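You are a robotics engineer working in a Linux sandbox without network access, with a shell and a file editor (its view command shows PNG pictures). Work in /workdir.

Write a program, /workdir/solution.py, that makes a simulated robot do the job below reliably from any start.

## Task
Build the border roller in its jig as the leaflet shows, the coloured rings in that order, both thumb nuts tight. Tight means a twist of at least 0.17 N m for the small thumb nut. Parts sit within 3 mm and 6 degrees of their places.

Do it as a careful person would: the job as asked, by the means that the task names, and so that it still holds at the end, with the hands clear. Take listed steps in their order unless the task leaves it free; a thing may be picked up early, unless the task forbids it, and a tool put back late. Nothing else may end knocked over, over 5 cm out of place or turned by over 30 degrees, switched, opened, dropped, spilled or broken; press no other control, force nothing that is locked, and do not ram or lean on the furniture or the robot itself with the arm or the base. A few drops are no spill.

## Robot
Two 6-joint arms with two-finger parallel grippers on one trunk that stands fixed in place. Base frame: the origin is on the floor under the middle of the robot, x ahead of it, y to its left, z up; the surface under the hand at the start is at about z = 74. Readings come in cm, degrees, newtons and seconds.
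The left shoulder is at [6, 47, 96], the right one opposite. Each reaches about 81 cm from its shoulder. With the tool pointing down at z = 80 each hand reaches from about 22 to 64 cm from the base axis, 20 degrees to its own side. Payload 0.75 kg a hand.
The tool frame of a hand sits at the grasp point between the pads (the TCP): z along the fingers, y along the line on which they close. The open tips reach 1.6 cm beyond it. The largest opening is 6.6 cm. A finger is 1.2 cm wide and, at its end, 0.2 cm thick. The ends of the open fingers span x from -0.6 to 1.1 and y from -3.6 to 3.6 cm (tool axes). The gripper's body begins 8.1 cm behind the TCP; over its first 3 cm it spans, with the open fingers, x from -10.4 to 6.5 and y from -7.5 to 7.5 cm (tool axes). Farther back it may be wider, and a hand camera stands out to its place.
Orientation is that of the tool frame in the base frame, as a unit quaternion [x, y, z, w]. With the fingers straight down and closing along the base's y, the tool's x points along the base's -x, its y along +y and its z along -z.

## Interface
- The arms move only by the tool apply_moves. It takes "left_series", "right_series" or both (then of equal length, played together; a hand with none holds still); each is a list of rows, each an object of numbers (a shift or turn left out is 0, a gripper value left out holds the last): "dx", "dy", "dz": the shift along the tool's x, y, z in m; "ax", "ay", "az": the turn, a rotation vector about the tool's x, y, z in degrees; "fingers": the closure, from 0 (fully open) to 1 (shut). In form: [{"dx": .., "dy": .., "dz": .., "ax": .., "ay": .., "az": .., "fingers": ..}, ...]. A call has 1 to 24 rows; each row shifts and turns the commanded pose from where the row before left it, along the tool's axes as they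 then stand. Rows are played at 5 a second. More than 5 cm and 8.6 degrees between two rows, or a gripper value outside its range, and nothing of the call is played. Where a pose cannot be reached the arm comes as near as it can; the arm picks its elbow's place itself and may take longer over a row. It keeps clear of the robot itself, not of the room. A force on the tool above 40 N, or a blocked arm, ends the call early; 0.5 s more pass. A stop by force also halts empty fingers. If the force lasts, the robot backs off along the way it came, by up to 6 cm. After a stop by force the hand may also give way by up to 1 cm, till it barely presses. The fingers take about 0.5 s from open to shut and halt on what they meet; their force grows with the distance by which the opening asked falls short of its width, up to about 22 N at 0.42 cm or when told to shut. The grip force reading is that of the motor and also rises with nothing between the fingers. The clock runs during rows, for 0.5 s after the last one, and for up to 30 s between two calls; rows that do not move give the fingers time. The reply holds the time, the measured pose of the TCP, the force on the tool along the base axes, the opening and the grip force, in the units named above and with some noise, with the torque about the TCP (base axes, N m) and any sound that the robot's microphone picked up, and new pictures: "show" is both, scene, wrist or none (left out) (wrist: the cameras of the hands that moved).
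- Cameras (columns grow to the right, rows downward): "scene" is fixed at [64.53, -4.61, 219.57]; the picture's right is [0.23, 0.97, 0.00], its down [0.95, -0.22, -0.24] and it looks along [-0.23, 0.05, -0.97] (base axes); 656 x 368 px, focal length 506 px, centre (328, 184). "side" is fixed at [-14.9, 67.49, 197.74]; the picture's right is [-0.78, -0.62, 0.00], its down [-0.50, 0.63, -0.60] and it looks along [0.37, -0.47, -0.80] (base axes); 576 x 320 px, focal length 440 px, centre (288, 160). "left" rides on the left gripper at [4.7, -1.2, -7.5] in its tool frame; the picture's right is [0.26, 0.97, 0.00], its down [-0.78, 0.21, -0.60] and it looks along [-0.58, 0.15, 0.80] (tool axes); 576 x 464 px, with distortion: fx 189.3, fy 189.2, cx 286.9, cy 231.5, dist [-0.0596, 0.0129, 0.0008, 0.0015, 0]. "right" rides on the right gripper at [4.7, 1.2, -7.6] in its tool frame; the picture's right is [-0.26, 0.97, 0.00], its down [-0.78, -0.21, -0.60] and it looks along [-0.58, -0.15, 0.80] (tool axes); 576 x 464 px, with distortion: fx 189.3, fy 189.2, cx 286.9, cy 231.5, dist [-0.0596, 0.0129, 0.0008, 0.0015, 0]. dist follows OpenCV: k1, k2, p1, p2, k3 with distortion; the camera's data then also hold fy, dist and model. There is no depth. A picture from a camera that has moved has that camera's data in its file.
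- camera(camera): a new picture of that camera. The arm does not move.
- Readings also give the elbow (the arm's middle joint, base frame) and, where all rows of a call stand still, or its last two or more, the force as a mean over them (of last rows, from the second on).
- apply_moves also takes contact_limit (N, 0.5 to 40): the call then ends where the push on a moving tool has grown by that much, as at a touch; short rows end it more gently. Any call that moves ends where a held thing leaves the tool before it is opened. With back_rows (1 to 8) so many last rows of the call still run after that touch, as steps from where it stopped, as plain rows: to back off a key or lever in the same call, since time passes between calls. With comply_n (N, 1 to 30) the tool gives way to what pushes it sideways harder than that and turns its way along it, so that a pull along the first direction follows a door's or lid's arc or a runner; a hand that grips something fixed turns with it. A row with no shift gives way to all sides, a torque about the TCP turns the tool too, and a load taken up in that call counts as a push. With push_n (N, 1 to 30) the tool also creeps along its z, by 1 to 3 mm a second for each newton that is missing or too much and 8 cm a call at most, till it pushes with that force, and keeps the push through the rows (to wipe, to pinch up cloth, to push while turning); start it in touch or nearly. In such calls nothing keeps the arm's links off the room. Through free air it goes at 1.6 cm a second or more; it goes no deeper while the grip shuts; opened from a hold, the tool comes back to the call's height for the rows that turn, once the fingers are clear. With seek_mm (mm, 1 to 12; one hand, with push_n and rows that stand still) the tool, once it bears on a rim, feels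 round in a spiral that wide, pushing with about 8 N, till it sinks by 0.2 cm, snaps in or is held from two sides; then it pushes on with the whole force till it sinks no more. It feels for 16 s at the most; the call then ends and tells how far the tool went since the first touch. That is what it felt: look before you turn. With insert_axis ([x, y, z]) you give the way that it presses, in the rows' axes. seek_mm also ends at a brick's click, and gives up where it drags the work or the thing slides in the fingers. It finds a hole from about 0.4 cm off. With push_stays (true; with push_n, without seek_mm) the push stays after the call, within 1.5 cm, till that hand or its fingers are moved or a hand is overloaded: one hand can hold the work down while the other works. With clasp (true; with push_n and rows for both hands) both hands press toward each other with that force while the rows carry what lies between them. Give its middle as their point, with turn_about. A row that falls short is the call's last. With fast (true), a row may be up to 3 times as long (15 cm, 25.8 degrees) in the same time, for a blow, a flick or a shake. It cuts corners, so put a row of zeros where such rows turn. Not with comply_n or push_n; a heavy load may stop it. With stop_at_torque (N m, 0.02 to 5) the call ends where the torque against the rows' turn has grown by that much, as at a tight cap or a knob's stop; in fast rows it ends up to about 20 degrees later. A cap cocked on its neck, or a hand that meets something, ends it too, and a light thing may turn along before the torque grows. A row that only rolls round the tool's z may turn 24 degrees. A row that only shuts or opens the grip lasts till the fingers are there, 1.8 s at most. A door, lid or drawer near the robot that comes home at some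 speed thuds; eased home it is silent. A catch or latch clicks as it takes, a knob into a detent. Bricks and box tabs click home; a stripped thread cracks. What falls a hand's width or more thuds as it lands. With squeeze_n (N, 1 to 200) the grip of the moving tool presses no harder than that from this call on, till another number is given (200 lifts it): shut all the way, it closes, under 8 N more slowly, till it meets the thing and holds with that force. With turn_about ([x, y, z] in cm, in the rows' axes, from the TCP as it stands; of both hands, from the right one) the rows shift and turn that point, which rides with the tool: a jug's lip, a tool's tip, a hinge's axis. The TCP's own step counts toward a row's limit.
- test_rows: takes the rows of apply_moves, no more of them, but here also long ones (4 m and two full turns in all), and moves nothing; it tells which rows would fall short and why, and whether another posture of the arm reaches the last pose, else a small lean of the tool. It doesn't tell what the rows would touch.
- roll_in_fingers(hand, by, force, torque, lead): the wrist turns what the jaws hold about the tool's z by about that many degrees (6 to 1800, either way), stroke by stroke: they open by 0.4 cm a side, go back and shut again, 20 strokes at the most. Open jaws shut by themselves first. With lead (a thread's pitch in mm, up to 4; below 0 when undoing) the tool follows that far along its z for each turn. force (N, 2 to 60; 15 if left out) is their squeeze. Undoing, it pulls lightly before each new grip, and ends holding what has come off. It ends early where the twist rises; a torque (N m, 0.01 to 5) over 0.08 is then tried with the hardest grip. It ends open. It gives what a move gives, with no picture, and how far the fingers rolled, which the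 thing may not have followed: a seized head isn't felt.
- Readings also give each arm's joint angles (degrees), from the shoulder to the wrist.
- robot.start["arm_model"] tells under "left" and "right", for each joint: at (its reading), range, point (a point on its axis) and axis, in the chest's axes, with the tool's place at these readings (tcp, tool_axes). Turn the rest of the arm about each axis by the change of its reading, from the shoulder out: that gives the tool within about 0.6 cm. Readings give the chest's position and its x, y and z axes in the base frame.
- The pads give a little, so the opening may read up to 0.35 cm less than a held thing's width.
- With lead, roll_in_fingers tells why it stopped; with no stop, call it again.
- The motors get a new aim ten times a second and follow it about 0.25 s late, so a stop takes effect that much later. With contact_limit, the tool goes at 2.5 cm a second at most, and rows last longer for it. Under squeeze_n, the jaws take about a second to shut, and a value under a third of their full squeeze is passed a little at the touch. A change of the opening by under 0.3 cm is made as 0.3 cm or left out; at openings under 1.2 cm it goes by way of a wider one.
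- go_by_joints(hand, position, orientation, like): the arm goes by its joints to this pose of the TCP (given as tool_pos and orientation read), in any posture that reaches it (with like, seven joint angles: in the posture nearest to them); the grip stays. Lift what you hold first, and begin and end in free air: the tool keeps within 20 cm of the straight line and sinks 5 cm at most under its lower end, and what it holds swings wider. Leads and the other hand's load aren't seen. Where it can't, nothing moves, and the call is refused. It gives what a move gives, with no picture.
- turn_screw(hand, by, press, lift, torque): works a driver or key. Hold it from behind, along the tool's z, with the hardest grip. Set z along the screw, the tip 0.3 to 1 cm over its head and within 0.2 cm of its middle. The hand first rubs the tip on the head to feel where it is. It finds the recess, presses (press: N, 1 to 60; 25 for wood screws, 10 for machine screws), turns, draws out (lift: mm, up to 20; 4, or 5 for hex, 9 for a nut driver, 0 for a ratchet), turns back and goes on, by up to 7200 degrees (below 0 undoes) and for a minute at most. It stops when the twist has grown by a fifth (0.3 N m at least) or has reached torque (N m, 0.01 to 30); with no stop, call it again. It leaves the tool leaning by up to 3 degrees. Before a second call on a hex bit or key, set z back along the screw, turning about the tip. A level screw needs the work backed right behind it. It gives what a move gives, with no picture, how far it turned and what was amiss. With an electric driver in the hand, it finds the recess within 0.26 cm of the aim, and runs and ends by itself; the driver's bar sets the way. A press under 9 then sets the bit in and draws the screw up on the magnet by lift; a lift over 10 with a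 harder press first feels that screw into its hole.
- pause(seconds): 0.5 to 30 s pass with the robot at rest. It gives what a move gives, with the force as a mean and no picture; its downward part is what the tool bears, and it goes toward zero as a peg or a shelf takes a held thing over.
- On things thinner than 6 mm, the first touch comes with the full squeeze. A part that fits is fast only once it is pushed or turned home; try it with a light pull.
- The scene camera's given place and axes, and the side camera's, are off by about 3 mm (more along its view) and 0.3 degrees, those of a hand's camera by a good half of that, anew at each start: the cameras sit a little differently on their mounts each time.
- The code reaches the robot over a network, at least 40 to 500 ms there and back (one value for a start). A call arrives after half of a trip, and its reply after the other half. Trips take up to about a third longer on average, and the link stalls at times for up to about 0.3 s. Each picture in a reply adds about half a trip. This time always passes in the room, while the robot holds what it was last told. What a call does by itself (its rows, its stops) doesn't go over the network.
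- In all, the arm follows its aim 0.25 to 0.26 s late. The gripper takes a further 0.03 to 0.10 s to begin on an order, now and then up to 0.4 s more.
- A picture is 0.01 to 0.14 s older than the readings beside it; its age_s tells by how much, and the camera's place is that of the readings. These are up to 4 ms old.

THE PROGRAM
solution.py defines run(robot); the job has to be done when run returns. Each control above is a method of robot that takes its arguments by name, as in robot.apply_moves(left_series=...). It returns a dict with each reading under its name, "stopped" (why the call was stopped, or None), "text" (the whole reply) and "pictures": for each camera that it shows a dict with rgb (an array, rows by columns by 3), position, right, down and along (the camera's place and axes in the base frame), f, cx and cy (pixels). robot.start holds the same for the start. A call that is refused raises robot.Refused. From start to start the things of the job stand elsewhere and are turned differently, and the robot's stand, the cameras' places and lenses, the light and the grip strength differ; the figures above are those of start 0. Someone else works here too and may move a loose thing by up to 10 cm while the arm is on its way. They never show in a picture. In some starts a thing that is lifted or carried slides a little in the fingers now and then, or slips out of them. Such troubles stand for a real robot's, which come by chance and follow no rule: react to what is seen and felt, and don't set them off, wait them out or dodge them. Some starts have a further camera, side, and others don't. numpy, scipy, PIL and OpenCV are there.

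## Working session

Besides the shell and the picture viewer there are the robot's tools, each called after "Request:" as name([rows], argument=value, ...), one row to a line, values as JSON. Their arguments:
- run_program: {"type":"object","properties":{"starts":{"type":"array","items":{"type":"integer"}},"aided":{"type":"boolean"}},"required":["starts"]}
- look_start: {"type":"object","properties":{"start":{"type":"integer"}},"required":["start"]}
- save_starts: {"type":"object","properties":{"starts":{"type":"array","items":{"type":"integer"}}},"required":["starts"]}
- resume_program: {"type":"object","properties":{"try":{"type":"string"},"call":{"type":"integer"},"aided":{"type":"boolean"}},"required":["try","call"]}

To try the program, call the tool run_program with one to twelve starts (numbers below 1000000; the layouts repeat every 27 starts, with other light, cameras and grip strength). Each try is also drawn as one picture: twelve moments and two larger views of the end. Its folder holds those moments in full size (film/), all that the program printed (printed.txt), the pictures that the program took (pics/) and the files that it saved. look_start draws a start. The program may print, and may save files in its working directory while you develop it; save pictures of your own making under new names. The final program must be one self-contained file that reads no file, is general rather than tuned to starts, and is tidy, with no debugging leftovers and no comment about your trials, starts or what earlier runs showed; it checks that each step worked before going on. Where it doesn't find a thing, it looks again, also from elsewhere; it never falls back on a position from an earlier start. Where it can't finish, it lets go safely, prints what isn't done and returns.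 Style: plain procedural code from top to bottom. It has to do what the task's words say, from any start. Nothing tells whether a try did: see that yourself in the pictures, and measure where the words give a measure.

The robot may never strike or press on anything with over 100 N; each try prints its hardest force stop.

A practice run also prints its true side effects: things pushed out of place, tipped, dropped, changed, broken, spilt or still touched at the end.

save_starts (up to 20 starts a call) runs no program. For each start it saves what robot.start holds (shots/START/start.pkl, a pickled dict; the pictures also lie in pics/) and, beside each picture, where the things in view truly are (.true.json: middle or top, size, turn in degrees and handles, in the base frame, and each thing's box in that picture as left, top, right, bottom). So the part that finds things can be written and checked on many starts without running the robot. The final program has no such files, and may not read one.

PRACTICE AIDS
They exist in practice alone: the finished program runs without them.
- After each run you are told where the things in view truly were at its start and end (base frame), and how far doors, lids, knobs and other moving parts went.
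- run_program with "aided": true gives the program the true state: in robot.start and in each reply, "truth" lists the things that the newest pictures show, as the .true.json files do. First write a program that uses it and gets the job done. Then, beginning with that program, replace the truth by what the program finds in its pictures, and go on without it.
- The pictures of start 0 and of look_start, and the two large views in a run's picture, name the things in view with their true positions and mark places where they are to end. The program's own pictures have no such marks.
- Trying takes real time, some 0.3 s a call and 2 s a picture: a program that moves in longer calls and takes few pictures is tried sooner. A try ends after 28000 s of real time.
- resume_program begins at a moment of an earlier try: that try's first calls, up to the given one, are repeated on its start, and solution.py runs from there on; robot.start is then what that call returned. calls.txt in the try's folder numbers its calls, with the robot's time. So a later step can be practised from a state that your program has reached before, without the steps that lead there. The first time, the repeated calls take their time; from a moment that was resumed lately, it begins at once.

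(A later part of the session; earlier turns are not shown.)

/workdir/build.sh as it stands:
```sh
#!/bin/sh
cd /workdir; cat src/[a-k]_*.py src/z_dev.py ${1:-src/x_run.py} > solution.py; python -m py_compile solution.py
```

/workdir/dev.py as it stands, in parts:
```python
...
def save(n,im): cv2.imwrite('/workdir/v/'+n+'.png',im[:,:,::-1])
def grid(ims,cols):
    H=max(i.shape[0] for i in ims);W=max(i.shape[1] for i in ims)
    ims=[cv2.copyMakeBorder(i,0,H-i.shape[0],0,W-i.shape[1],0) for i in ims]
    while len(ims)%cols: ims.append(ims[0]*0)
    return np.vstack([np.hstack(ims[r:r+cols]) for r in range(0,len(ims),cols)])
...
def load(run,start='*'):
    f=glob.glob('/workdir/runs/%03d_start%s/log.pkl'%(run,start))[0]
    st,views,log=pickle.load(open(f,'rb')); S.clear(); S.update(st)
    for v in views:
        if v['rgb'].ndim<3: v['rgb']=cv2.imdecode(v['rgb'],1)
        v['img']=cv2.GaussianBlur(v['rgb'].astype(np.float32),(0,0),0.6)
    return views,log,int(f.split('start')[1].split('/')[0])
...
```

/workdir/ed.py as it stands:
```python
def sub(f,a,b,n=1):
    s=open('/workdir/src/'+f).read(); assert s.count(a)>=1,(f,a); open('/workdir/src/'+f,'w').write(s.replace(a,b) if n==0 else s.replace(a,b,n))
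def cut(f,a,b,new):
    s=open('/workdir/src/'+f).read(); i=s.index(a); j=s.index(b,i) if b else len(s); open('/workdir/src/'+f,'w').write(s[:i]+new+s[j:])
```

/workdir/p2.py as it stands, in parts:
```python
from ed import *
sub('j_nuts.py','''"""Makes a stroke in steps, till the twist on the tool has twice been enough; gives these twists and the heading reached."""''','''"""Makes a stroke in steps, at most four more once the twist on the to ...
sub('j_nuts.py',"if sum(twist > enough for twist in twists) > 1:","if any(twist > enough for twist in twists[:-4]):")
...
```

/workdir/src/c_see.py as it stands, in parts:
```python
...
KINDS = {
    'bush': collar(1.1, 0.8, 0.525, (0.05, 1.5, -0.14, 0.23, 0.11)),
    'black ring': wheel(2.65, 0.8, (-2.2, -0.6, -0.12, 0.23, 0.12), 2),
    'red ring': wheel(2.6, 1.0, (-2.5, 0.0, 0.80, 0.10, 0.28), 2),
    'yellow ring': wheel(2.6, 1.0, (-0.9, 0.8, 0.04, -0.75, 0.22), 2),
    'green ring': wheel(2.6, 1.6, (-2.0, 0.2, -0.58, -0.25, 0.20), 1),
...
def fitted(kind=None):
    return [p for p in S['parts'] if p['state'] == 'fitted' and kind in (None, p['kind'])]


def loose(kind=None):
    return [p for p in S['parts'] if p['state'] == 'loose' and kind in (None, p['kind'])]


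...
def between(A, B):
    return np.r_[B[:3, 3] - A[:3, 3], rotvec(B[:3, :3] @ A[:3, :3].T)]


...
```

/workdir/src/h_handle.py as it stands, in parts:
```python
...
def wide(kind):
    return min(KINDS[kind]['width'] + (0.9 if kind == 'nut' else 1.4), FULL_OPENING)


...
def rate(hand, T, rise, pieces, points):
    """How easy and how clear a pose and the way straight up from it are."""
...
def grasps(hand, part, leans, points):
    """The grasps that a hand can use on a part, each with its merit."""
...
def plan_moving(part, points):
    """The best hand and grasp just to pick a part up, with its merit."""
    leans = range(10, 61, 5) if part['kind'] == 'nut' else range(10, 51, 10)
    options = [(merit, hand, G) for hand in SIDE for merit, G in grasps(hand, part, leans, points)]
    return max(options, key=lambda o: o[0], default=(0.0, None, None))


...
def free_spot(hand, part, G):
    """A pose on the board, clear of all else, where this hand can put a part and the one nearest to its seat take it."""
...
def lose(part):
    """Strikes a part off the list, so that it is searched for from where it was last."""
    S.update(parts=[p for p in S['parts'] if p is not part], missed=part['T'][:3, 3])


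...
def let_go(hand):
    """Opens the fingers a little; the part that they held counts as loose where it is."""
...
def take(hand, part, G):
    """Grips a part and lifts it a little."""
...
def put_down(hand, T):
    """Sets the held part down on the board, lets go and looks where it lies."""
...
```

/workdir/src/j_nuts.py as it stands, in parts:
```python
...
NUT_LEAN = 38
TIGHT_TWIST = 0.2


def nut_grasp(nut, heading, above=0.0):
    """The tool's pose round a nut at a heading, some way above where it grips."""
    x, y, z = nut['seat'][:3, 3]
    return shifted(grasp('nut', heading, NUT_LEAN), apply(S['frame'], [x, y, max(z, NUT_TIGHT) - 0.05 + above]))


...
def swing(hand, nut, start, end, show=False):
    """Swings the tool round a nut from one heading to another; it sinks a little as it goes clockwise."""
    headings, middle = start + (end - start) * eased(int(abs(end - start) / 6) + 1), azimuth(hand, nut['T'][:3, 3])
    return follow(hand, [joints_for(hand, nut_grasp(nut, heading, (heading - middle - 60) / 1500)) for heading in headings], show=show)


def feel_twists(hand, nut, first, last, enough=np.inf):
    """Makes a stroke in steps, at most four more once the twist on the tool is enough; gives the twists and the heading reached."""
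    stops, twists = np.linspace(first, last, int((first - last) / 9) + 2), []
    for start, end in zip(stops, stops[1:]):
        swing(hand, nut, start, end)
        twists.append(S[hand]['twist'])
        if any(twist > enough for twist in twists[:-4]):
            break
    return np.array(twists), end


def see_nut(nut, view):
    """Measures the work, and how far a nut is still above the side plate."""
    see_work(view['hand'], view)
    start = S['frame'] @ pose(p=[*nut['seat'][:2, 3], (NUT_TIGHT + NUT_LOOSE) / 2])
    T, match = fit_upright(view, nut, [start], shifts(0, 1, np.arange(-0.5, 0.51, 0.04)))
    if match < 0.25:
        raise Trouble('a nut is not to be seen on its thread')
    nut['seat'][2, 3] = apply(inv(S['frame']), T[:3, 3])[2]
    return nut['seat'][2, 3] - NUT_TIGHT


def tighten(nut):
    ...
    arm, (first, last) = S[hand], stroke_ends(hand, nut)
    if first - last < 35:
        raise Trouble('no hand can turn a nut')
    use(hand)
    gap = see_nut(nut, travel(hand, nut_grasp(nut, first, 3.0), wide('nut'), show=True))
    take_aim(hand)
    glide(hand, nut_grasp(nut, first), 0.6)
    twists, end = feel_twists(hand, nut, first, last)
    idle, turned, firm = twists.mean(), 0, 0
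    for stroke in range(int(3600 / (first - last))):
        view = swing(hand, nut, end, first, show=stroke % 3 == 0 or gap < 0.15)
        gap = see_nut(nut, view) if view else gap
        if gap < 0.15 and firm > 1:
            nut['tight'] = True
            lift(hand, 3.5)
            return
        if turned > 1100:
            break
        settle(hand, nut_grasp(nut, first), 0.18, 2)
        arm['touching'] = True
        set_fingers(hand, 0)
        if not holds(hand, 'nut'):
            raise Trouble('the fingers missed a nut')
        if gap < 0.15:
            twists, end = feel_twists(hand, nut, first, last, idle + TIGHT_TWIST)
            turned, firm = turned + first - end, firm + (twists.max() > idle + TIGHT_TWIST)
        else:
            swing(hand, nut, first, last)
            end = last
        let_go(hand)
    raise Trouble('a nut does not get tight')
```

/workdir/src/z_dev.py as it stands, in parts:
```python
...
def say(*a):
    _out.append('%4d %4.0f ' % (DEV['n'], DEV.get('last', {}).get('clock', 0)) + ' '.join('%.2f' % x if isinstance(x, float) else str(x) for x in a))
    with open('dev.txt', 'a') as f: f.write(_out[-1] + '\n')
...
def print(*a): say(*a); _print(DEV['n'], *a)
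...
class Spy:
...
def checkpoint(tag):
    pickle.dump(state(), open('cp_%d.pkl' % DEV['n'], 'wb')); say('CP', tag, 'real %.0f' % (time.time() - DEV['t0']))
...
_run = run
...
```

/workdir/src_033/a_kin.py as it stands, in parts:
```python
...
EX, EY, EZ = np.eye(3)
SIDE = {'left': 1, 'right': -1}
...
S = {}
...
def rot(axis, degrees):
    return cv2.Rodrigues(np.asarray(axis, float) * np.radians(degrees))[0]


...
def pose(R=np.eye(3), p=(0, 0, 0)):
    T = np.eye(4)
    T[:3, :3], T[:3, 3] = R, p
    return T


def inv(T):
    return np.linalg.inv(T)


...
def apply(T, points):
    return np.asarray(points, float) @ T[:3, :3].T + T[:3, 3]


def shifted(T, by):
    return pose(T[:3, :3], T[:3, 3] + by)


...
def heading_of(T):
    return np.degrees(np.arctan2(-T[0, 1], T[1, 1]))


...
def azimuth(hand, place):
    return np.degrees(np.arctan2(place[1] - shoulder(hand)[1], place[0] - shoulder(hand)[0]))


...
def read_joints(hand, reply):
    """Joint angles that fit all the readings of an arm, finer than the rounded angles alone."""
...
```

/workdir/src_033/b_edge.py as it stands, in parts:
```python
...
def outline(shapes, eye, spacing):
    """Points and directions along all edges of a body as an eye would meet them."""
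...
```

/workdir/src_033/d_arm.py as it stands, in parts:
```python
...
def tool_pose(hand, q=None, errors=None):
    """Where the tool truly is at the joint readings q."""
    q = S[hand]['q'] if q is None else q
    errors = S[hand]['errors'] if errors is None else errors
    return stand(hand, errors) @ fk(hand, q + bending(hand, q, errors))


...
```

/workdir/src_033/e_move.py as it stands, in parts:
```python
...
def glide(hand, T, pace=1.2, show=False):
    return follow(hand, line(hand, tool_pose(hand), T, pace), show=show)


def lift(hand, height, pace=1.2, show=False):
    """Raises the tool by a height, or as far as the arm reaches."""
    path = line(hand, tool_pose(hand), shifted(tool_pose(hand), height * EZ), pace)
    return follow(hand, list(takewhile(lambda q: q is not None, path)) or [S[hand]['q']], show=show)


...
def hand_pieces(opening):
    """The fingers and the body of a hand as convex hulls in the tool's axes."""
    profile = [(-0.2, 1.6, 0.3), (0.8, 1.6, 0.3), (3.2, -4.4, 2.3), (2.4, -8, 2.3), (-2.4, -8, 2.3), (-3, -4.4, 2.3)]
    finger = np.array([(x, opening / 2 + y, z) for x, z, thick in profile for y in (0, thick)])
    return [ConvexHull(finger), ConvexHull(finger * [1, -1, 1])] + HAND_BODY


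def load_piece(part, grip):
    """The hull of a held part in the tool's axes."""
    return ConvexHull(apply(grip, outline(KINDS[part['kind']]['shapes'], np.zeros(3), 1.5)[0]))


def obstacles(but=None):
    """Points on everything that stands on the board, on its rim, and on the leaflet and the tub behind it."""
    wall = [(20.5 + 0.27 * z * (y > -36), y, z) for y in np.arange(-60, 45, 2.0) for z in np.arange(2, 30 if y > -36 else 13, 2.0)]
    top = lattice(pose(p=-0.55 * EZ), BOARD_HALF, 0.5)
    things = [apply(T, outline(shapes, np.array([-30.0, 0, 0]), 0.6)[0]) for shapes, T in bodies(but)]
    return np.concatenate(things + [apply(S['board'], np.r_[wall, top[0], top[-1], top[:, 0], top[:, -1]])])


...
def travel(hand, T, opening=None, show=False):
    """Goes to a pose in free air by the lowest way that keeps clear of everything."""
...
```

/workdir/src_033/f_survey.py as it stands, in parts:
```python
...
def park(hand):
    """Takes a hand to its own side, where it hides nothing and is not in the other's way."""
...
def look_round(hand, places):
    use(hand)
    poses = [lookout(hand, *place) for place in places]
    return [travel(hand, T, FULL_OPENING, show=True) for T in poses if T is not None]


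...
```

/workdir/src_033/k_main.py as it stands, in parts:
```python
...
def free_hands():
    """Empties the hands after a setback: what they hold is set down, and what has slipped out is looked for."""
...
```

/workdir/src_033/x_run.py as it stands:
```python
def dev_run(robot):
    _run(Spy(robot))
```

Request:
resume_program(try="033_start5", call=393)

```text
start 5: the program ran to its end; ended at 1594 s after 347 calls; force stops 0; side effects: none; picture: runs/034_start5/film.png
truly, at the start (base frame, cm): white bush middle [28.1, -4.0, 74.4], turned 87.0 degrees; square core middle [59.3, 11.5, 79.1], turned -46.0 degrees; black bar ring middle [45.5, 30.5, 75.3], turned -90.0 degrees; red dot ring middle [34.9, -23.2, 75.4], turned -97.0 degrees; yellow diamond ring middle [37.7, 25.9, 75.4], turned -165.0 degrees; green leaf ring middle [32.4, -37.2, 75.7], turned -72.0 degrees; yellow diamond ring middle [61.5, 22.8, 75.4], turned -62.0 degrees; red dot ring middle [44.5, 12.5, 75.4], turned -25.0 degrees; black bar ring middle [35.3, -12.4, 75.3], turned 76.0 degrees; end disc middle [43.1, -34.7, 75.3], turned 98.0 degrees; white bush middle [42.5, -16.1, 75.3], turned 111.0 degrees; blue side plate middle [55.5, -26.5, 76.0], turned -90.0 degrees; small thumb nut middle [59.8, -10.2, 75.6], turned 23.0 degrees; small thumb nut middle [44.1, -8.9, 75.6], turned -84.0 degrees; blue roller frame middle [49.5, -4.6, 81.4], turned -90.0 degrees; roller work board middle [46.0, -1.0, 76.0], turned -90.0 degrees
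truly, at the end (base frame, cm): white bush middle [50.3, 4.0, 75.9], turned -156.0 degrees; square core middle [50.3, 4.0, 80.5], turned -37.0 degrees; black bar ring middle [50.3, 4.0, 83.5], turned -37.0 degrees; red dot ring middle [50.3, 4.0, 82.6], turned -127.0 degrees; yellow diamond ring middle [50.3, 4.0, 81.6], turned -127.0 degrees; green leaf ring middle [50.3, 4.0, 80.3], turned -127.0 degrees; yellow diamond ring middle [50.3, 4.0, 79.0], turned -125.0 degrees; red dot ring middle [50.3, 4.0, 78.0], turned -35.0 degrees; black bar ring middle [50.3, 4.0, 77.1], turned 55.0 degrees; end disc middle [50.3, 4.0, 84.3], turned -127.0 degrees; white bush middle [50.3, 4.0, 85.2], turned 54.0 degrees; blue side plate middle [50.3, 1.6, 86.0], turned -92.0 degrees; small thumb nut middle [50.2, -0.7, 87.0], turned 9.0 degrees; small thumb nut middle [50.4, 4.0, 87.0], turned -123.0 degrees
506 Setback: the right arm did not get there: stopped in row 1 (right hand): the held thing left the tool; the commanded pose is now the measured one
740 The roller is built and both nuts are tight.
real 2255 s
```

```bash
cd /workdir; grep -E "felt|nut |Setback|left the tool|work " runs/034_start5/dev.txt | grep -v plan | cut -c1-170 | awk '$1>470' | head -80
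```

```text
 475 1042      work 0.59 moved [ 0.16  0.15 -0.05 -0.59] jig [46.75 -0.55 74.97]
 475 1042      nut 0.16
 489 1084      work 0.61 moved [ 0.13  0.09  0.02 -0.31] jig [46.84 -0.45 74.99]
 489 1084      nut 0.06
 497 1094    felt [0.22 0.31 0.39 0.22 0.03 0.21]
 499 1099      work 0.62 moved [-0.01 -0.05  0.01  0.46] jig [46.85 -0.45 75.01]
 499 1099      nut 0.05
 505 1107    TEXT ['stopped in row 1 (right hand): the held thing left the tool; the commanded pose is now the measured one']
 506 1108 Setback: the right arm did not get there: stopped in row 1 (right hand): the held thing left the tool; the commanded pose is now the measured one
 506 1108 CP fit the nut real 1325
 508 1114      work 0.68 moved [ 0.1   0.15 -0.06 -0.15] jig [46.97 -0.32 74.95]
 508 1114      nut 0.05
 524 1136    felt [ 0.07  0.09  0.08  0.04  0.01  0.02 -0.02  0.06 -0.04  0.04  0.04  0.08  0.03  0.09]
 525 1141      work 0.62 moved [ 0.04  0.01  0.04 -0.32] jig [46.97 -0.33 75.  ]
 525 1141      nut 0.07
 533 1152    felt [0.24 0.1  0.37 0.23 0.14 0.2  0.25]
 535 1156      work 0.62 moved [ 0.05 -0.01  0.01 -0.21] jig [46.98 -0.33 75.  ]
 535 1156      nut 0.05
 544 1168    felt [0.2  0.11 0.38 0.38 0.24 0.27 0.01]
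 546 1173      work 0.61 moved [ 0.01  0.51 -0.02  2.89] jig [47.31  0.08 74.98]
 546 1173      nut 0.06
 547 1176 CP fit the nut real 1438
 562 1210      work 0.54 moved [-0.06  0.   -0.06 -0.2 ] jig [47.23  0.17 74.91]
 571 1222      work 0.56 moved [-0.17  0.13  0.15  1.07] jig [47.21  0.21 75.04]
 583 1238      work 0.55 moved [ 0.03 -0.01 -0.01  0.05] jig [47.23  0.21 75.02]
 583 1238 CP tighten a nut real 1501
 584 1243      work 0.57 moved [ 0.    0.11 -0.06 -0.11] jig [47.24  0.28 74.97]
 584 1243      nut 0.60
 600 1264    felt [ 0.12  0.17  0.06  0.09  0.05  0.05 -0.01 -0.02  0.02  0.03  0.03  0.06  0.09  0.05]
 601 1270      work 0.57 moved [-0.03 -0.03  0.    0.24] jig [47.21  0.25 74.98]
 601 1270      nut 0.63
 614 1311      work 0.56 moved [ 0.2   0.    0.03 -0.78] jig [47.3   0.24 75.  ]
 614 1311      nut 0.54
 627 1354      work 0.53 moved [ 0.01  0.02 -0.   -0.14] jig [47.3   0.25 74.98]
 627 1354      nut 0.43
 641 1397      work 0.51 moved [ 0.02 -0.06 -0.02 -0.97] jig [47.25  0.28 74.99]
 641 1397      nut 0.34
 655 1439      work 0.54 moved [ 0.05 -0.02  0.02 -0.75] jig [47.24  0.25 75.  ]
 655 1439      nut 0.23
 667 1479      work 0.51 moved [-0.04 -0.01 -0.01  0.05] jig [47.2   0.43 74.99]
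 667 1479      nut 0.13
 682 1498    felt [0.13 0.09 0.07 0.09 0.11 0.05 0.03 0.04 0.05 0.06 0.08 0.09 0.06 0.16]
 684 1505      work 0.52 moved [ 0.02 -0.    0.   -0.03] jig [47.22  0.24 74.99]
 684 1505      nut 0.10
 699 1524    felt [ 0.12  0.12  0.11  0.1   0.11  0.04 -0.01  0.    0.04  0.07  0.08  0.09  0.13  0.11]
 701 1531      work 0.50 moved [-0.02  0.02  0.01  0.18] jig [47.21  0.27 75.  ]
 701 1531      nut 0.07
 716 1550    felt [ 0.09  0.1   0.07  0.11  0.06  0.06  0.05 -0.04  0.06  0.08  0.08  0.1   0.03  0.13]
 718 1557      work 0.51 moved [ 0.02 -0.01  0.03 -0.11] jig [47.22  0.44 75.03]
 718 1557      nut 0.03
 726 1567    felt [0.08 0.21 0.27 0.36 0.28 0.2  0.05]
 728 1572      work 0.50 moved [ 0.    0.01 -0.02  0.06] jig [47.24  0.45 75.01]
 728 1572      nut 0.03
 734 1580    felt [0.45 0.29 0.19 0.3  0.3 ]
 736 1584      work 0.50 moved [-0.02 -0.01 -0.01 -0.13] jig [47.21  0.45 75.  ]
 736 1584      nut 0.01
```

```bash
cd /workdir; cat > t49.py <<'E'
from dev import *
run,s,a,b=map(int,sys.argv[1:5])
V,log,_=load(run,s)
v0=[v for v in V if v['n']<=a][-1]; S.clear(); S.update(v0['S'])
nut=[p for p in fitted('nut') if not p.get('tight')][0]
for n,name,kw,r in log:
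    if a<=n<=b and name!='camera':
        hand=kw.get('hand') or ('left' if 'left_series' in kw else 'right')
        T=tool_pose(hand,read_joints(hand,r)); h=heading_of(T)
        m=between(nut_grasp(nut,h),T); H=rot(EZ,-h)
        print(n,name[:5],len(kw.get(hand+'_series',[])),'hd %.0f'%(h-azimuth(hand,nut['T'][:3,3])),'miss',H@m[:3],H@m[3:],'w',r[hand+'_width'],'g',r[hand+'_gripper_force'],'F',H@r[hand+'_force'],'tq',r[hand+'_wrist_torque'])
E
python t49.py 34 5 489 506; python t49.py 34 5 525 546;  python t49.py 34 5 718 736
```

```text
489 apply 24 hd 60 miss [-0.05  0.04 -0.09] [-0.12  0.23 -0.  ] w 3.33 g 0.2 F [-4.37 11.8  -0.5 ] tq [-0.02, -0.13, -0.09]
490 apply 2 hd 60 miss [-0.03 -0.02 -0.07] [-0.28  0.19 -0.  ] w 3.33 g 0.1 F [-3.55 11.68 -0.9 ] tq [0.0, -0.15, -0.1]
491 apply 2 hd 60 miss [-0.01 -0.2  -0.07] [-0.21 -0.28  0.  ] w 2.24 g 33.4 F [ 1.97 -8.92  7.1 ] tq [-0.19, 0.12, 0.14]
492 apply 3 hd 52 miss [ 0.04 -0.06 -0.06] [-0.86  0.36 -0.  ] w 2.24 g 32.8 F [  7.51 -13.72  -1.6 ] tq [0.01, 0.2, 0.22]
493 apply 2 hd 44 miss [ 0.03 -0.08 -0.06] [-1.01  0.23 -0.  ] w 2.24 g 32.3 F [  7.25 -10.34  -1.6 ] tq [-0.01, 0.2, 0.31]
494 apply 2 hd 36 miss [-0.02 -0.06 -0.09] [-1.02  0.23 -0.  ] w 2.24 g 32.9 F [ 7.7  -7.89 -1.9 ] tq [-0.01, 0.14, 0.39]
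495 apply 2 hd 27 miss [ 0.09 -0.02 -0.09] [-0.63  0.15 -0.  ] w 2.29 g 32.9 F [ 7.55 -6.02 -1.5 ] tq [0.02, 0.19, 0.22]
496 apply 2 hd 17 miss [ 0.16 -0.03 -0.09] [-0.09  0.09 -0.  ] w 2.24 g 33.0 F [ 9.54 -3.37 -1.6 ] tq [-0.05, 0.17, 0.03]
497 apply 2 hd 9 miss [ 0.12  0.02 -0.1 ] [-0.68  0.27 -0.  ] w 2.24 g 33.4 F [10.37 -2.67 -2.1 ] tq [0.01, 0.2, 0.21]
498 apply 2 hd 9 miss [ 0.13  0.09 -0.05] [-0.24  0.19 -0.  ] w 3.33 g 0.1 F [ 4.41 -1.06 -2.4 ] tq [0.01, -0.15, 0.02]
499 apply 12 hd 60 miss [ 0.08 -0.16  0.03] [-0.29  0.02 -0.  ] w 3.33 g 0.0 F [-3.86 11.43 -0.7 ] tq [0.0, -0.15, -0.07]
500 apply 2 hd 60 miss [ 0.08 -0.23  0.04] [-0.14  0.08 -0.  ] w 2.26 g 33.1 F [-4.15 12.48  0.5 ] tq [0.15, -0.12, -0.08]
501 apply 3 hd 52 miss [-0.02 -0.14  0.01] [-0.34 -0.24  0.  ] w 2.26 g 33.0 F [  6.1  -11.96  -0.2 ] tq [-0.11, 0.08, 0.26]
502 apply 2 hd 43 miss [-0.1  -0.14  0.01] [-0.37  0.32 -0.  ] w 2.24 g 32.8 F [ 6.64 -9.4  -0.4 ] tq [0.0, 0.16, 0.17]
503 apply 2 hd 36 miss [-0.13 -0.17  0.05] [-1.04  0.54 -0.  ] w 2.24 g 33.3 F [ 1.9  -4.17  1.2 ] tq [-0.02, 0.21, 0.45]
504 apply 2 hd 26 miss [ 0.18 -0.1   0.42] [-0.23 -0.46  0.  ] w 2.24 g 33.7 F [ 6.24 -4.28  1.4 ] tq [-0.01, 0.13, 0.05]
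505 apply 2 hd 25 miss [ 0.14 -0.34  0.74] [-0.73 -0.59  0.  ] w 0.0 g 23.5 F [-2.82  0.19  0.  ] tq [0.03, -0.14, -0.03]
506 go_by 0 hd 25 miss [ 0.16 -0.33  0.84] [-0.62 -0.59  0.  ] w 0.0 g 23.9 F [-3.45  3.25 -0.2 ] tq [-0.05, -0.06, 0.03]
525 apply 24 hd 60 miss [0.07 0.06 0.13] [-0.12  0.06 -0.  ] w 3.09 g 0.0 F [-3.92 11.24 -0.1 ] tq [0.09, -0.12, -0.09]
526 apply 2 hd 60 miss [0.07 0.02 0.13] [-0.3  -0.08  0.  ] w 2.29 g 32.6 F [ 0.82 -0.76  1.7 ] tq [-0.2, 0.13, 0.13]
527 apply 3 hd 52 miss [-0.   -0.01  0.11] [-0.67  0.07 -0.  ] w 2.29 g 32.7 F [  6.62 -11.56  -1.  ] tq [-0.12, 0.09, 0.24]
528 apply 2 hd 43 miss [-0.07 -0.05  0.1 ] [-0.32  0.21 -0.  ] w 2.24 g 33.5 F [ 7.73 -9.29 -0.8 ] tq [0.01, 0.18, 0.1]
529 apply 2 hd 36 miss [-0.04  0.01  0.08] [-0.9   0.25 -0.  ] w 2.24 g 32.9 F [ 7.55 -7.49 -2.1 ] tq [0.0, 0.13, 0.37]
530 apply 2 hd 26 miss [-0.06  0.    0.08] [-0.5   0.29 -0.  ] w 2.29 g 32.8 F [ 8.15 -6.54 -0.8 ] tq [0.03, 0.17, 0.23]
531 apply 2 hd 18 miss [-0.05  0.02  0.08] [-0.12  0.31 -0.  ] w 2.26 g 33.1 F [ 9.11 -4.63 -1.5 ] tq [-0.04, 0.19, 0.14]
532 apply 2 hd 9 miss [-0.04  0.05  0.05] [-0.38  0.06 -0.  ] w 2.24 g 33.7 F [10.46 -2.95 -1.3 ] tq [-0.01, 0.19, 0.2]
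533 apply 2 hd 1 miss [-0.1   0.07  0.01] [-0.59 -0.12  0.  ] w 2.26 g 32.7 F [ 9.2  -0.09 -0.7 ] tq [0.01, 0.21, 0.25]
534 apply 2 hd 0 miss [-0.11  0.04  0.03] [ 0.04 -0.19 -0.  ] w 3.35 g 0.0 F [ 8.27 -0.11 -1.9 ] tq [-0.1, 0.12, -0.03]
535 apply 14 hd 60 miss [0.15 0.08 0.07] [-0.21 -0.19  0.  ] w 3.35 g 0.0 F [-3.67 11.06 -0.2 ] tq [0.04, -0.13, -0.1]
536 apply 1 hd 60 miss [0.13 0.07 0.07] [-0.22 -0.18  0.  ] w 3.35 g 0.1 F [-1.3   4.85  1.4 ] tq [0.01, -0.06, -0.1]
537 apply 2 hd 60 miss [ 0.1   0.04 -0.  ] [-0.03 -0.18  0.  ] w 2.26 g 33.1 F [-1.16  8.15  0.4 ] tq [0.17, -0.11, -0.1]
538 apply 3 hd 52 miss [-0.02  0.03 -0.02] [-0.56  0.25 -0.  ] w 2.29 g 32.9 F [  6.94 -13.34  -0.7 ] tq [-0.01, 0.1, 0.2]
539 apply 2 hd 43 miss [-0.17 -0.02 -0.03] [-0.06  0.27 -0.  ] w 2.24 g 33.5 F [  6.84 -10.21  -2.  ] tq [0.0, 0.18, 0.11]
540 apply 2 hd 36 miss [-0.28 -0.05 -0.04] [-0.94  0.28 -0.  ] w 2.24 g 32.3 F [ 5.19 -6.41 -1.8 ] tq [0.01, 0.18, 0.38]
541 apply 2 hd 27 miss [-0.32 -0.05 -0.04] [-0.68  0.52 -0.  ] w 2.24 g 32.7 F [ 2.58 -3.4   0.1 ] tq [-0.06, 0.2, 0.38]
542 apply 2 hd 17 miss [-0.27 -0.07 -0.04] [-0.21  0.4  -0.  ] w 2.16 g 32.8 F [ 2.01 -2.01  0.1 ] tq [0.0, 0.3, 0.24]
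543 apply 2 hd 9 miss [-0.31 -0.01 -0.05] [-0.31  0.55 -0.  ] w 2.16 g 33.0 F [ 2.77 -1.74  1.8 ] tq [-0.03, 0.31, 0.27]
544 apply 2 hd -0 miss [-0.11 -0.14  0.02] [0.28 0.3  0.  ] w 1.95 g 33.1 F [ 1.77 -0.1  -1.1 ] tq [-0.01, 0.28, 0.01]
545 apply 2 hd -0 miss [ 0.02 -0.12  0.12] [ 0.1 -0.2 -0. ] w 3.15 g 0.1 F [ 3.47  0.15 -2.  ] tq [-0.05, 0.11, -0.01]
546 apply 14 hd 60 miss [-0.05 -0.1   0.08] [-0.15 -0.03  0.  ] w 3.15 g 0.0 F [-4.09 11.56  0.1 ] tq [-0.03, -0.14, -0.09]
718 apply 24 hd 60 miss [ 0.08 -0.08  0.02] [ 0.08 -0.13 -0.  ] w 3.33 g 0.1 F [-3.98 12.56  0.  ] tq [-0.05, -0.11, -0.12]
719 apply 2 hd 60 miss [ 0.08 -0.09  0.02] [-0.01 -0.12  0.  ] w 2.24 g 33.4 F [0.11 0.7  2.5 ] tq [0.25, 0.16, 0.14]
720 apply 3 hd 51 miss [-0.12 -0.04  0.04] [-0.08  0.1  -0.  ] w 2.24 g 33.1 F [  5.88 -12.93  -2.8 ] tq [0.14, -0.13, 0.08]
721 apply 2 hd 43 miss [-0.15 -0.05  0.07] [-0.04  0.03 -0.  ] w 2.24 g 32.9 F [  8.32 -11.92  -2.1 ] tq [0.26, 0.04, 0.21]
722 apply 2 hd 35 miss [-0.19 -0.09  0.08] [-0.54 -0.04  0.  ] w 2.24 g 32.8 F [ 10.71 -10.99  -2.4 ] tq [0.3, -0.05, 0.27]
723 apply 2 hd 27 miss [-0.19 -0.09  0.09] [-1.04 -0.2   0.  ] w 2.26 g 32.6 F [10.33 -7.83 -2.5 ] tq [0.27, 0.01, 0.36]
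724 apply 2 hd 18 miss [-0.11 -0.13  0.08] [-0.79 -0.27  0.  ] w 2.26 g 33.1 F [10.6  -5.23 -2.5 ] tq [0.22, -0.04, 0.28]
725 apply 2 hd 9 miss [-0.08 -0.1   0.07] [-0.22 -0.02  0.  ] w 2.29 g 33.1 F [ 9.62 -2.81 -2.1 ] tq [0.26, -0.01, 0.2]
726 apply 2 hd 0 miss [-0.16 -0.1   0.06] [0.21 0.06 0.  ] w 2.24 g 32.5 F [ 8.9 -0.4 -0.6] tq [0.27, 0.09, 0.05]
727 apply 2 hd -0 miss [-0.15 -0.13  0.07] [-0.03 -0.18  0.  ] w 3.33 g 0.1 F [ 8.89 -0.79 -2.5 ] tq [0.14, 0.05, 0.0]
728 apply 14 hd 60 miss [-0.02 -0.04 -0.14] [0.07 0.2  0.  ] w 3.33 g 0.0 F [-3.16 12.61  0.  ] tq [-0.11, -0.04, -0.09]
729 apply 2 hd 60 miss [-0.05 -0.07 -0.13] [0.01 0.13 0.  ] w 2.24 g 32.6 F [-1.01  3.64  1.1 ] tq [-0.06, 0.16, -0.03]
730 apply 3 hd 53 miss [-0.29  0.01 -0.09] [-0.97  0.22 -0.  ] w 2.26 g 33.4 F [  6.05 -15.07  -3.4 ] tq [0.05, 0.06, 0.45]
731 apply 2 hd 44 miss [-0.36 -0.05 -0.1 ] [-0.6   0.22 -0.  ] w 2.29 g 32.6 F [  6.84 -12.13  -3.4 ] tq [0.12, -0.03, 0.29]
732 apply 2 hd 35 miss [-0.33 -0.08 -0.08] [-0.27  0.35 -0.  ] w 2.26 g 33.5 F [ 6.98 -8.42 -3.6 ] tq [0.16, -0.04, 0.19]
733 apply 2 hd 26 miss [-0.23 -0.1  -0.09] [-0.56  0.25 -0.  ] w 2.24 g 33.2 F [ 8.35 -5.69 -2.5 ] tq [0.17, -0.01, 0.3]
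734 apply 2 hd 18 miss [-0.23 -0.09 -0.08] [-0.63  0.24 -0.  ] w 2.26 g 33.2 F [ 6.12 -5.17 -2.  ] tq [0.2, 0.02, 0.3]
735 apply 2 hd 17 miss [-0.16 -0.04  0.01] [-0.24 -0.1   0.  ] w 3.35 g 0.0 F [ 8.27 -4.48 -3.  ] tq [0.16, 0.03, 0.08]
736 apply 11 hd 60 miss [ 0.01  0.07 -0.07] [ 0.08 -0.   -0.  ] w 3.35 g 0.1 F [-2.37 11.66  0.4 ] tq [-0.14, -0.03, -0.13]
```

```bash
cd /workdir; cat > p3.py <<'E'
from ed import *
cut('j_nuts.py','def feel_twists(','def see_nut','''def feel_twists(hand, nut, first, last, idle=0.0):
    """Makes a stroke in steps that ends early on a tight nut; gives the twists beyond the idle one and the heading reached."""
    stops, twists = np.linspace(first, last, int((first - last) / 9) + 2), []
    for start, end in zip(stops, stops[1:]):
        swing(hand, nut, start, end)
        twists.append(S[hand]['twist'] - idle)
        if twists[-1] > 1.4 * TIGHT_TWIST or any(twist > TIGHT_TWIST for twist in twists[:-4]):
            break
    return np.array(twists), end


''')
sub('j_nuts.py',"twists.mean(), 0, 0","np.percentile(twists, 75), 0, 0")
sub('j_nuts.py',"idle + TIGHT_TWIST)\n            turned","idle)\n            turned")
sub('j_nuts.py',"(twists.max() > idle + TIGHT_TWIST)","(twists.max() > TIGHT_TWIST)")
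E
python p3.py; for f in runs/03[013]_start*/dev.txt; do echo $f $(grep -m1 took $f | awk '{print $5}') $(grep felt $f | tr -d '[]' | awk '{m=0; for(i=4;i<=NF;i++) if($i>m) m=$i; if(m>0.27) printf "%.2f ", m}'); done
```

```text
runs/030_start1/dev.txt 33.00 0.51 0.48 0.34 0.50
runs/030_start10/dev.txt 32.60 0.42 0.46 0.45 0.50
runs/030_start13/dev.txt 32.20
runs/030_start15/dev.txt 32.90 0.30 0.40 0.42 0.34
runs/030_start20/dev.txt 25.80 0.33 0.34 0.44 0.44
runs/030_start22/dev.txt 33.10 0.37 0.43 0.40 0.46
runs/030_start3/dev.txt 32.60
runs/030_start9/dev.txt 33.50 0.49 0.50 0.46 0.50 0.31
runs/031_start0/dev.txt 21.40
runs/031_start11/dev.txt 26.60 0.36 0.42 0.38 0.32
runs/031_start12/dev.txt 29.10 0.41 0.36 0.37 0.37
runs/031_start13/dev.txt 31.50 0.42 0.45 0.41 0.34 0.43
runs/031_start14/dev.txt 27.30 0.42 0.39 0.38 0.31
runs/031_start2/dev.txt 32.60 0.49 0.39 0.47 0.41 0.42
runs/031_start20/dev.txt 25.80 0.40 0.34 0.41 0.42
runs/031_start3/dev.txt 33.30 0.34 0.40 0.37 0.39
runs/031_start4/dev.txt 32.80 0.41 0.39 0.43 0.46
runs/031_start5/dev.txt
runs/031_start7/dev.txt 27.00 0.46 0.41 0.33 0.39
runs/031_start8/dev.txt 32.50 0.37 0.39 0.33 0.41
runs/033_start0/dev.txt 22.20
runs/033_start16/dev.txt 33.10 0.43 0.49 0.46 0.46
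runs/033_start17/dev.txt 30.80 0.41 0.46 0.30 0.45
runs/033_start18/dev.txt 33.10 0.40 0.44 0.44 0.47
runs/033_start19/dev.txt 29.90 0.31 0.35 0.35 0.47
runs/033_start21/dev.txt 33.00 0.30 0.40 0.42 0.41
runs/033_start23/dev.txt 28.30 0.47 0.45 0.48 0.43
runs/033_start24/dev.txt 32.90 0.34 0.40 0.37
runs/033_start25/dev.txt 33.30 0.36 0.42 0.47 0.44
runs/033_start5/dev.txt 33.40 0.36 0.35 0.38 0.40 0.40
runs/033_start6/dev.txt 32.20 0.48 0.43 0.46 0.45
runs/033_start7/dev.txt 26.70 0.39 0.46 0.45 0.44
```

```bash
cd /workdir; cat > p4.py <<'E'
from ed import *
sub('j_nuts.py',"TIGHT_TWIST = 0.2\n","TIGHT_TWIST = 0.17\n")
sub('j_nuts.py',"twists[-1] > 1.4 * TIGHT_TWIST","twists[-1] > TIGHT_TWIST + 0.11")
E
python p4.py; cat > t50.py <<'E'
from dev import *
V,log,s=load(30,3)
print([ (v['n'],v['hand'][0]) for v in V][20:70])
ims=[]
for n in (119,120,121,122,123,125,126,127,128):
    v=[v for v in V if v['n']==n]
    if v: im=v[0]['rgb'].copy(); cv2.putText(im,str(n),(3,13),0,0.45,(255,255,0),1); ims.append(im)
save('a',grid(ims[:6],3))
E
python t50.py
```

```text
[(42, 'l'), (49, 'l'), (50, 'l'), (64, 'l'), (65, 'l'), (67, 'l'), (72, 'l'), (73, 'l'), (82, 'l'), (90, 'l'), (107, 'l'), (117, 'l'), (119, 'l'), (120, 'l'), (121, 'l'), (123, 'l'), (124, 'l'), (125, 'l'), (126, 'l'), (127, 'l'), (128, 'l'), (129, 'l'), (130, 'l'), (132, 'r'), (133, 'r'), (134, 'r'), (135, 'r'), (136, 'r'), (137, 'r'), (138, 'r'), (140, 'l'), (141, 'l'), (142, 'l'), (143, 'l'), (144, 'l'), (145, 'l'), (147, 'r'), (148, 'r'), (149, 'r'), (150, 'r'), (151, 'r'), (152, 'r'), (153, 'r'), (154, 'r'), (156, 'r'), (157, 'r'), (158, 'r'), (159, 'r'), (160, 'r'), (161, 'r')]
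```

View /workdir/v/a.png

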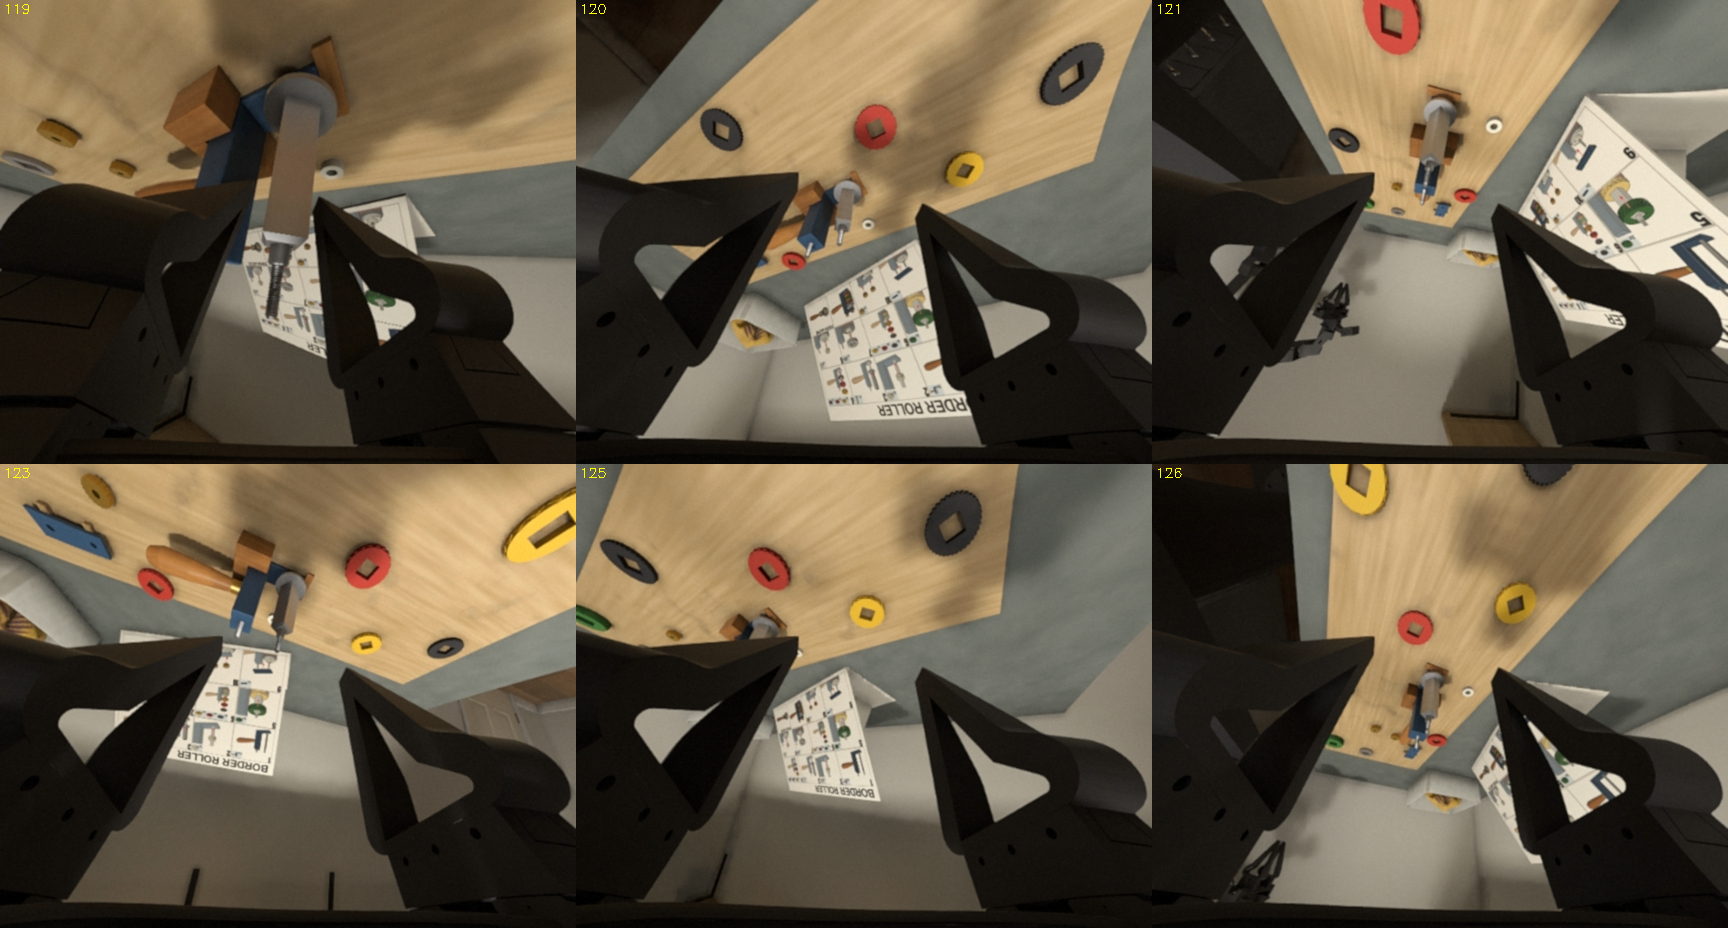

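```bash
cd /workdir; cat > src/x_topple.py <<'E'
def topple(kind, rng, edge=False):
    part = loose(kind)[0]
    merit, hand, G = max([(m, h, G) for p in [part] for h in SIDE for m, G in grasps(h, p, (40, 50), obstacles(p))], key=lambda o: o[0], default=(0, None, None))
    if hand is None: merit, hand, G = plan_moving(part, obstacles(part))
    if hand is None: return None
    take(hand, part, G)
    arm = S[hand]; points = obstacles(part)
    pieces = hand_pieces(wide(kind)) + [load_piece(part, arm['grip'])]
    pts = outline(KINDS[kind]['shapes'], np.zeros(3), 0.5)[0]
    for k in range(20000):
        spot = apply(S['board'], [rng.uniform(-14, 14), rng.uniform(-30, 30), 0])
        tilt = rng.uniform(55, 90) if kind == 'core' else rng.uniform(75, 95)
        R = rot(EZ, rng.uniform(0, 360)) @ rot(inv(arm['grip'])[:3, 1], tilt * rng.choice([-1, 1]))
        T = pose(R, spot + (0.8 - (pts @ R.T)[:, 2].min()) * EZ)
        if rate(hand, T @ inv(arm['grip']), 5, pieces, points) > 0.4 and np.linalg.norm(points[:, :2] - spot[:2], axis=1).min() > 4: break
    else:
        put_down(hand, free_spot(hand, part, G)); return None
    travel(hand, shifted(T, 4 * EZ) @ inv(arm['grip']))
    glide(hand, T @ inv(arm['grip']))
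    let_go(hand); lift(hand, 5)
    say('toppled', kind, T[:3, 3], T[:3, 2])
    lose(part)
    return T[:3, 3]


def views_round(place):
    hand = 'left' if place[1] > S['board'][1, 3] + 2 else 'right'
    side, views = SIDE[hand], []
    x, y, _ = apply(inv(S['board']), place)
    for heading in azimuth(hand, place) + np.array([0, -50, 50]):
        views += look_round(hand, [(x - 10 * np.cos(np.radians(heading)), side * (y - 10 * np.sin(np.radians(heading))), side * heading, 0)])
    say('views', [v['n'] for v in views])


def dev_run(robot):
    global work
    def work():
        rng = np.random.default_rng(int(abs(robot.start['left_tool_pos'][0]) * 1000))
        for kind in ('bush', 'nut', 'core'):
            try:
                place = topple(kind, rng)
                if place is not None: views_round(place)
            except Trouble as t:
                say('trouble', t); free_hands()
            checkpoint(kind)
        for hand in SIDE: park(hand)
        checkpoint('end')
    _run(Spy(robot))
E
./build.sh src/x_topple.py
```

```text
(no output)
```

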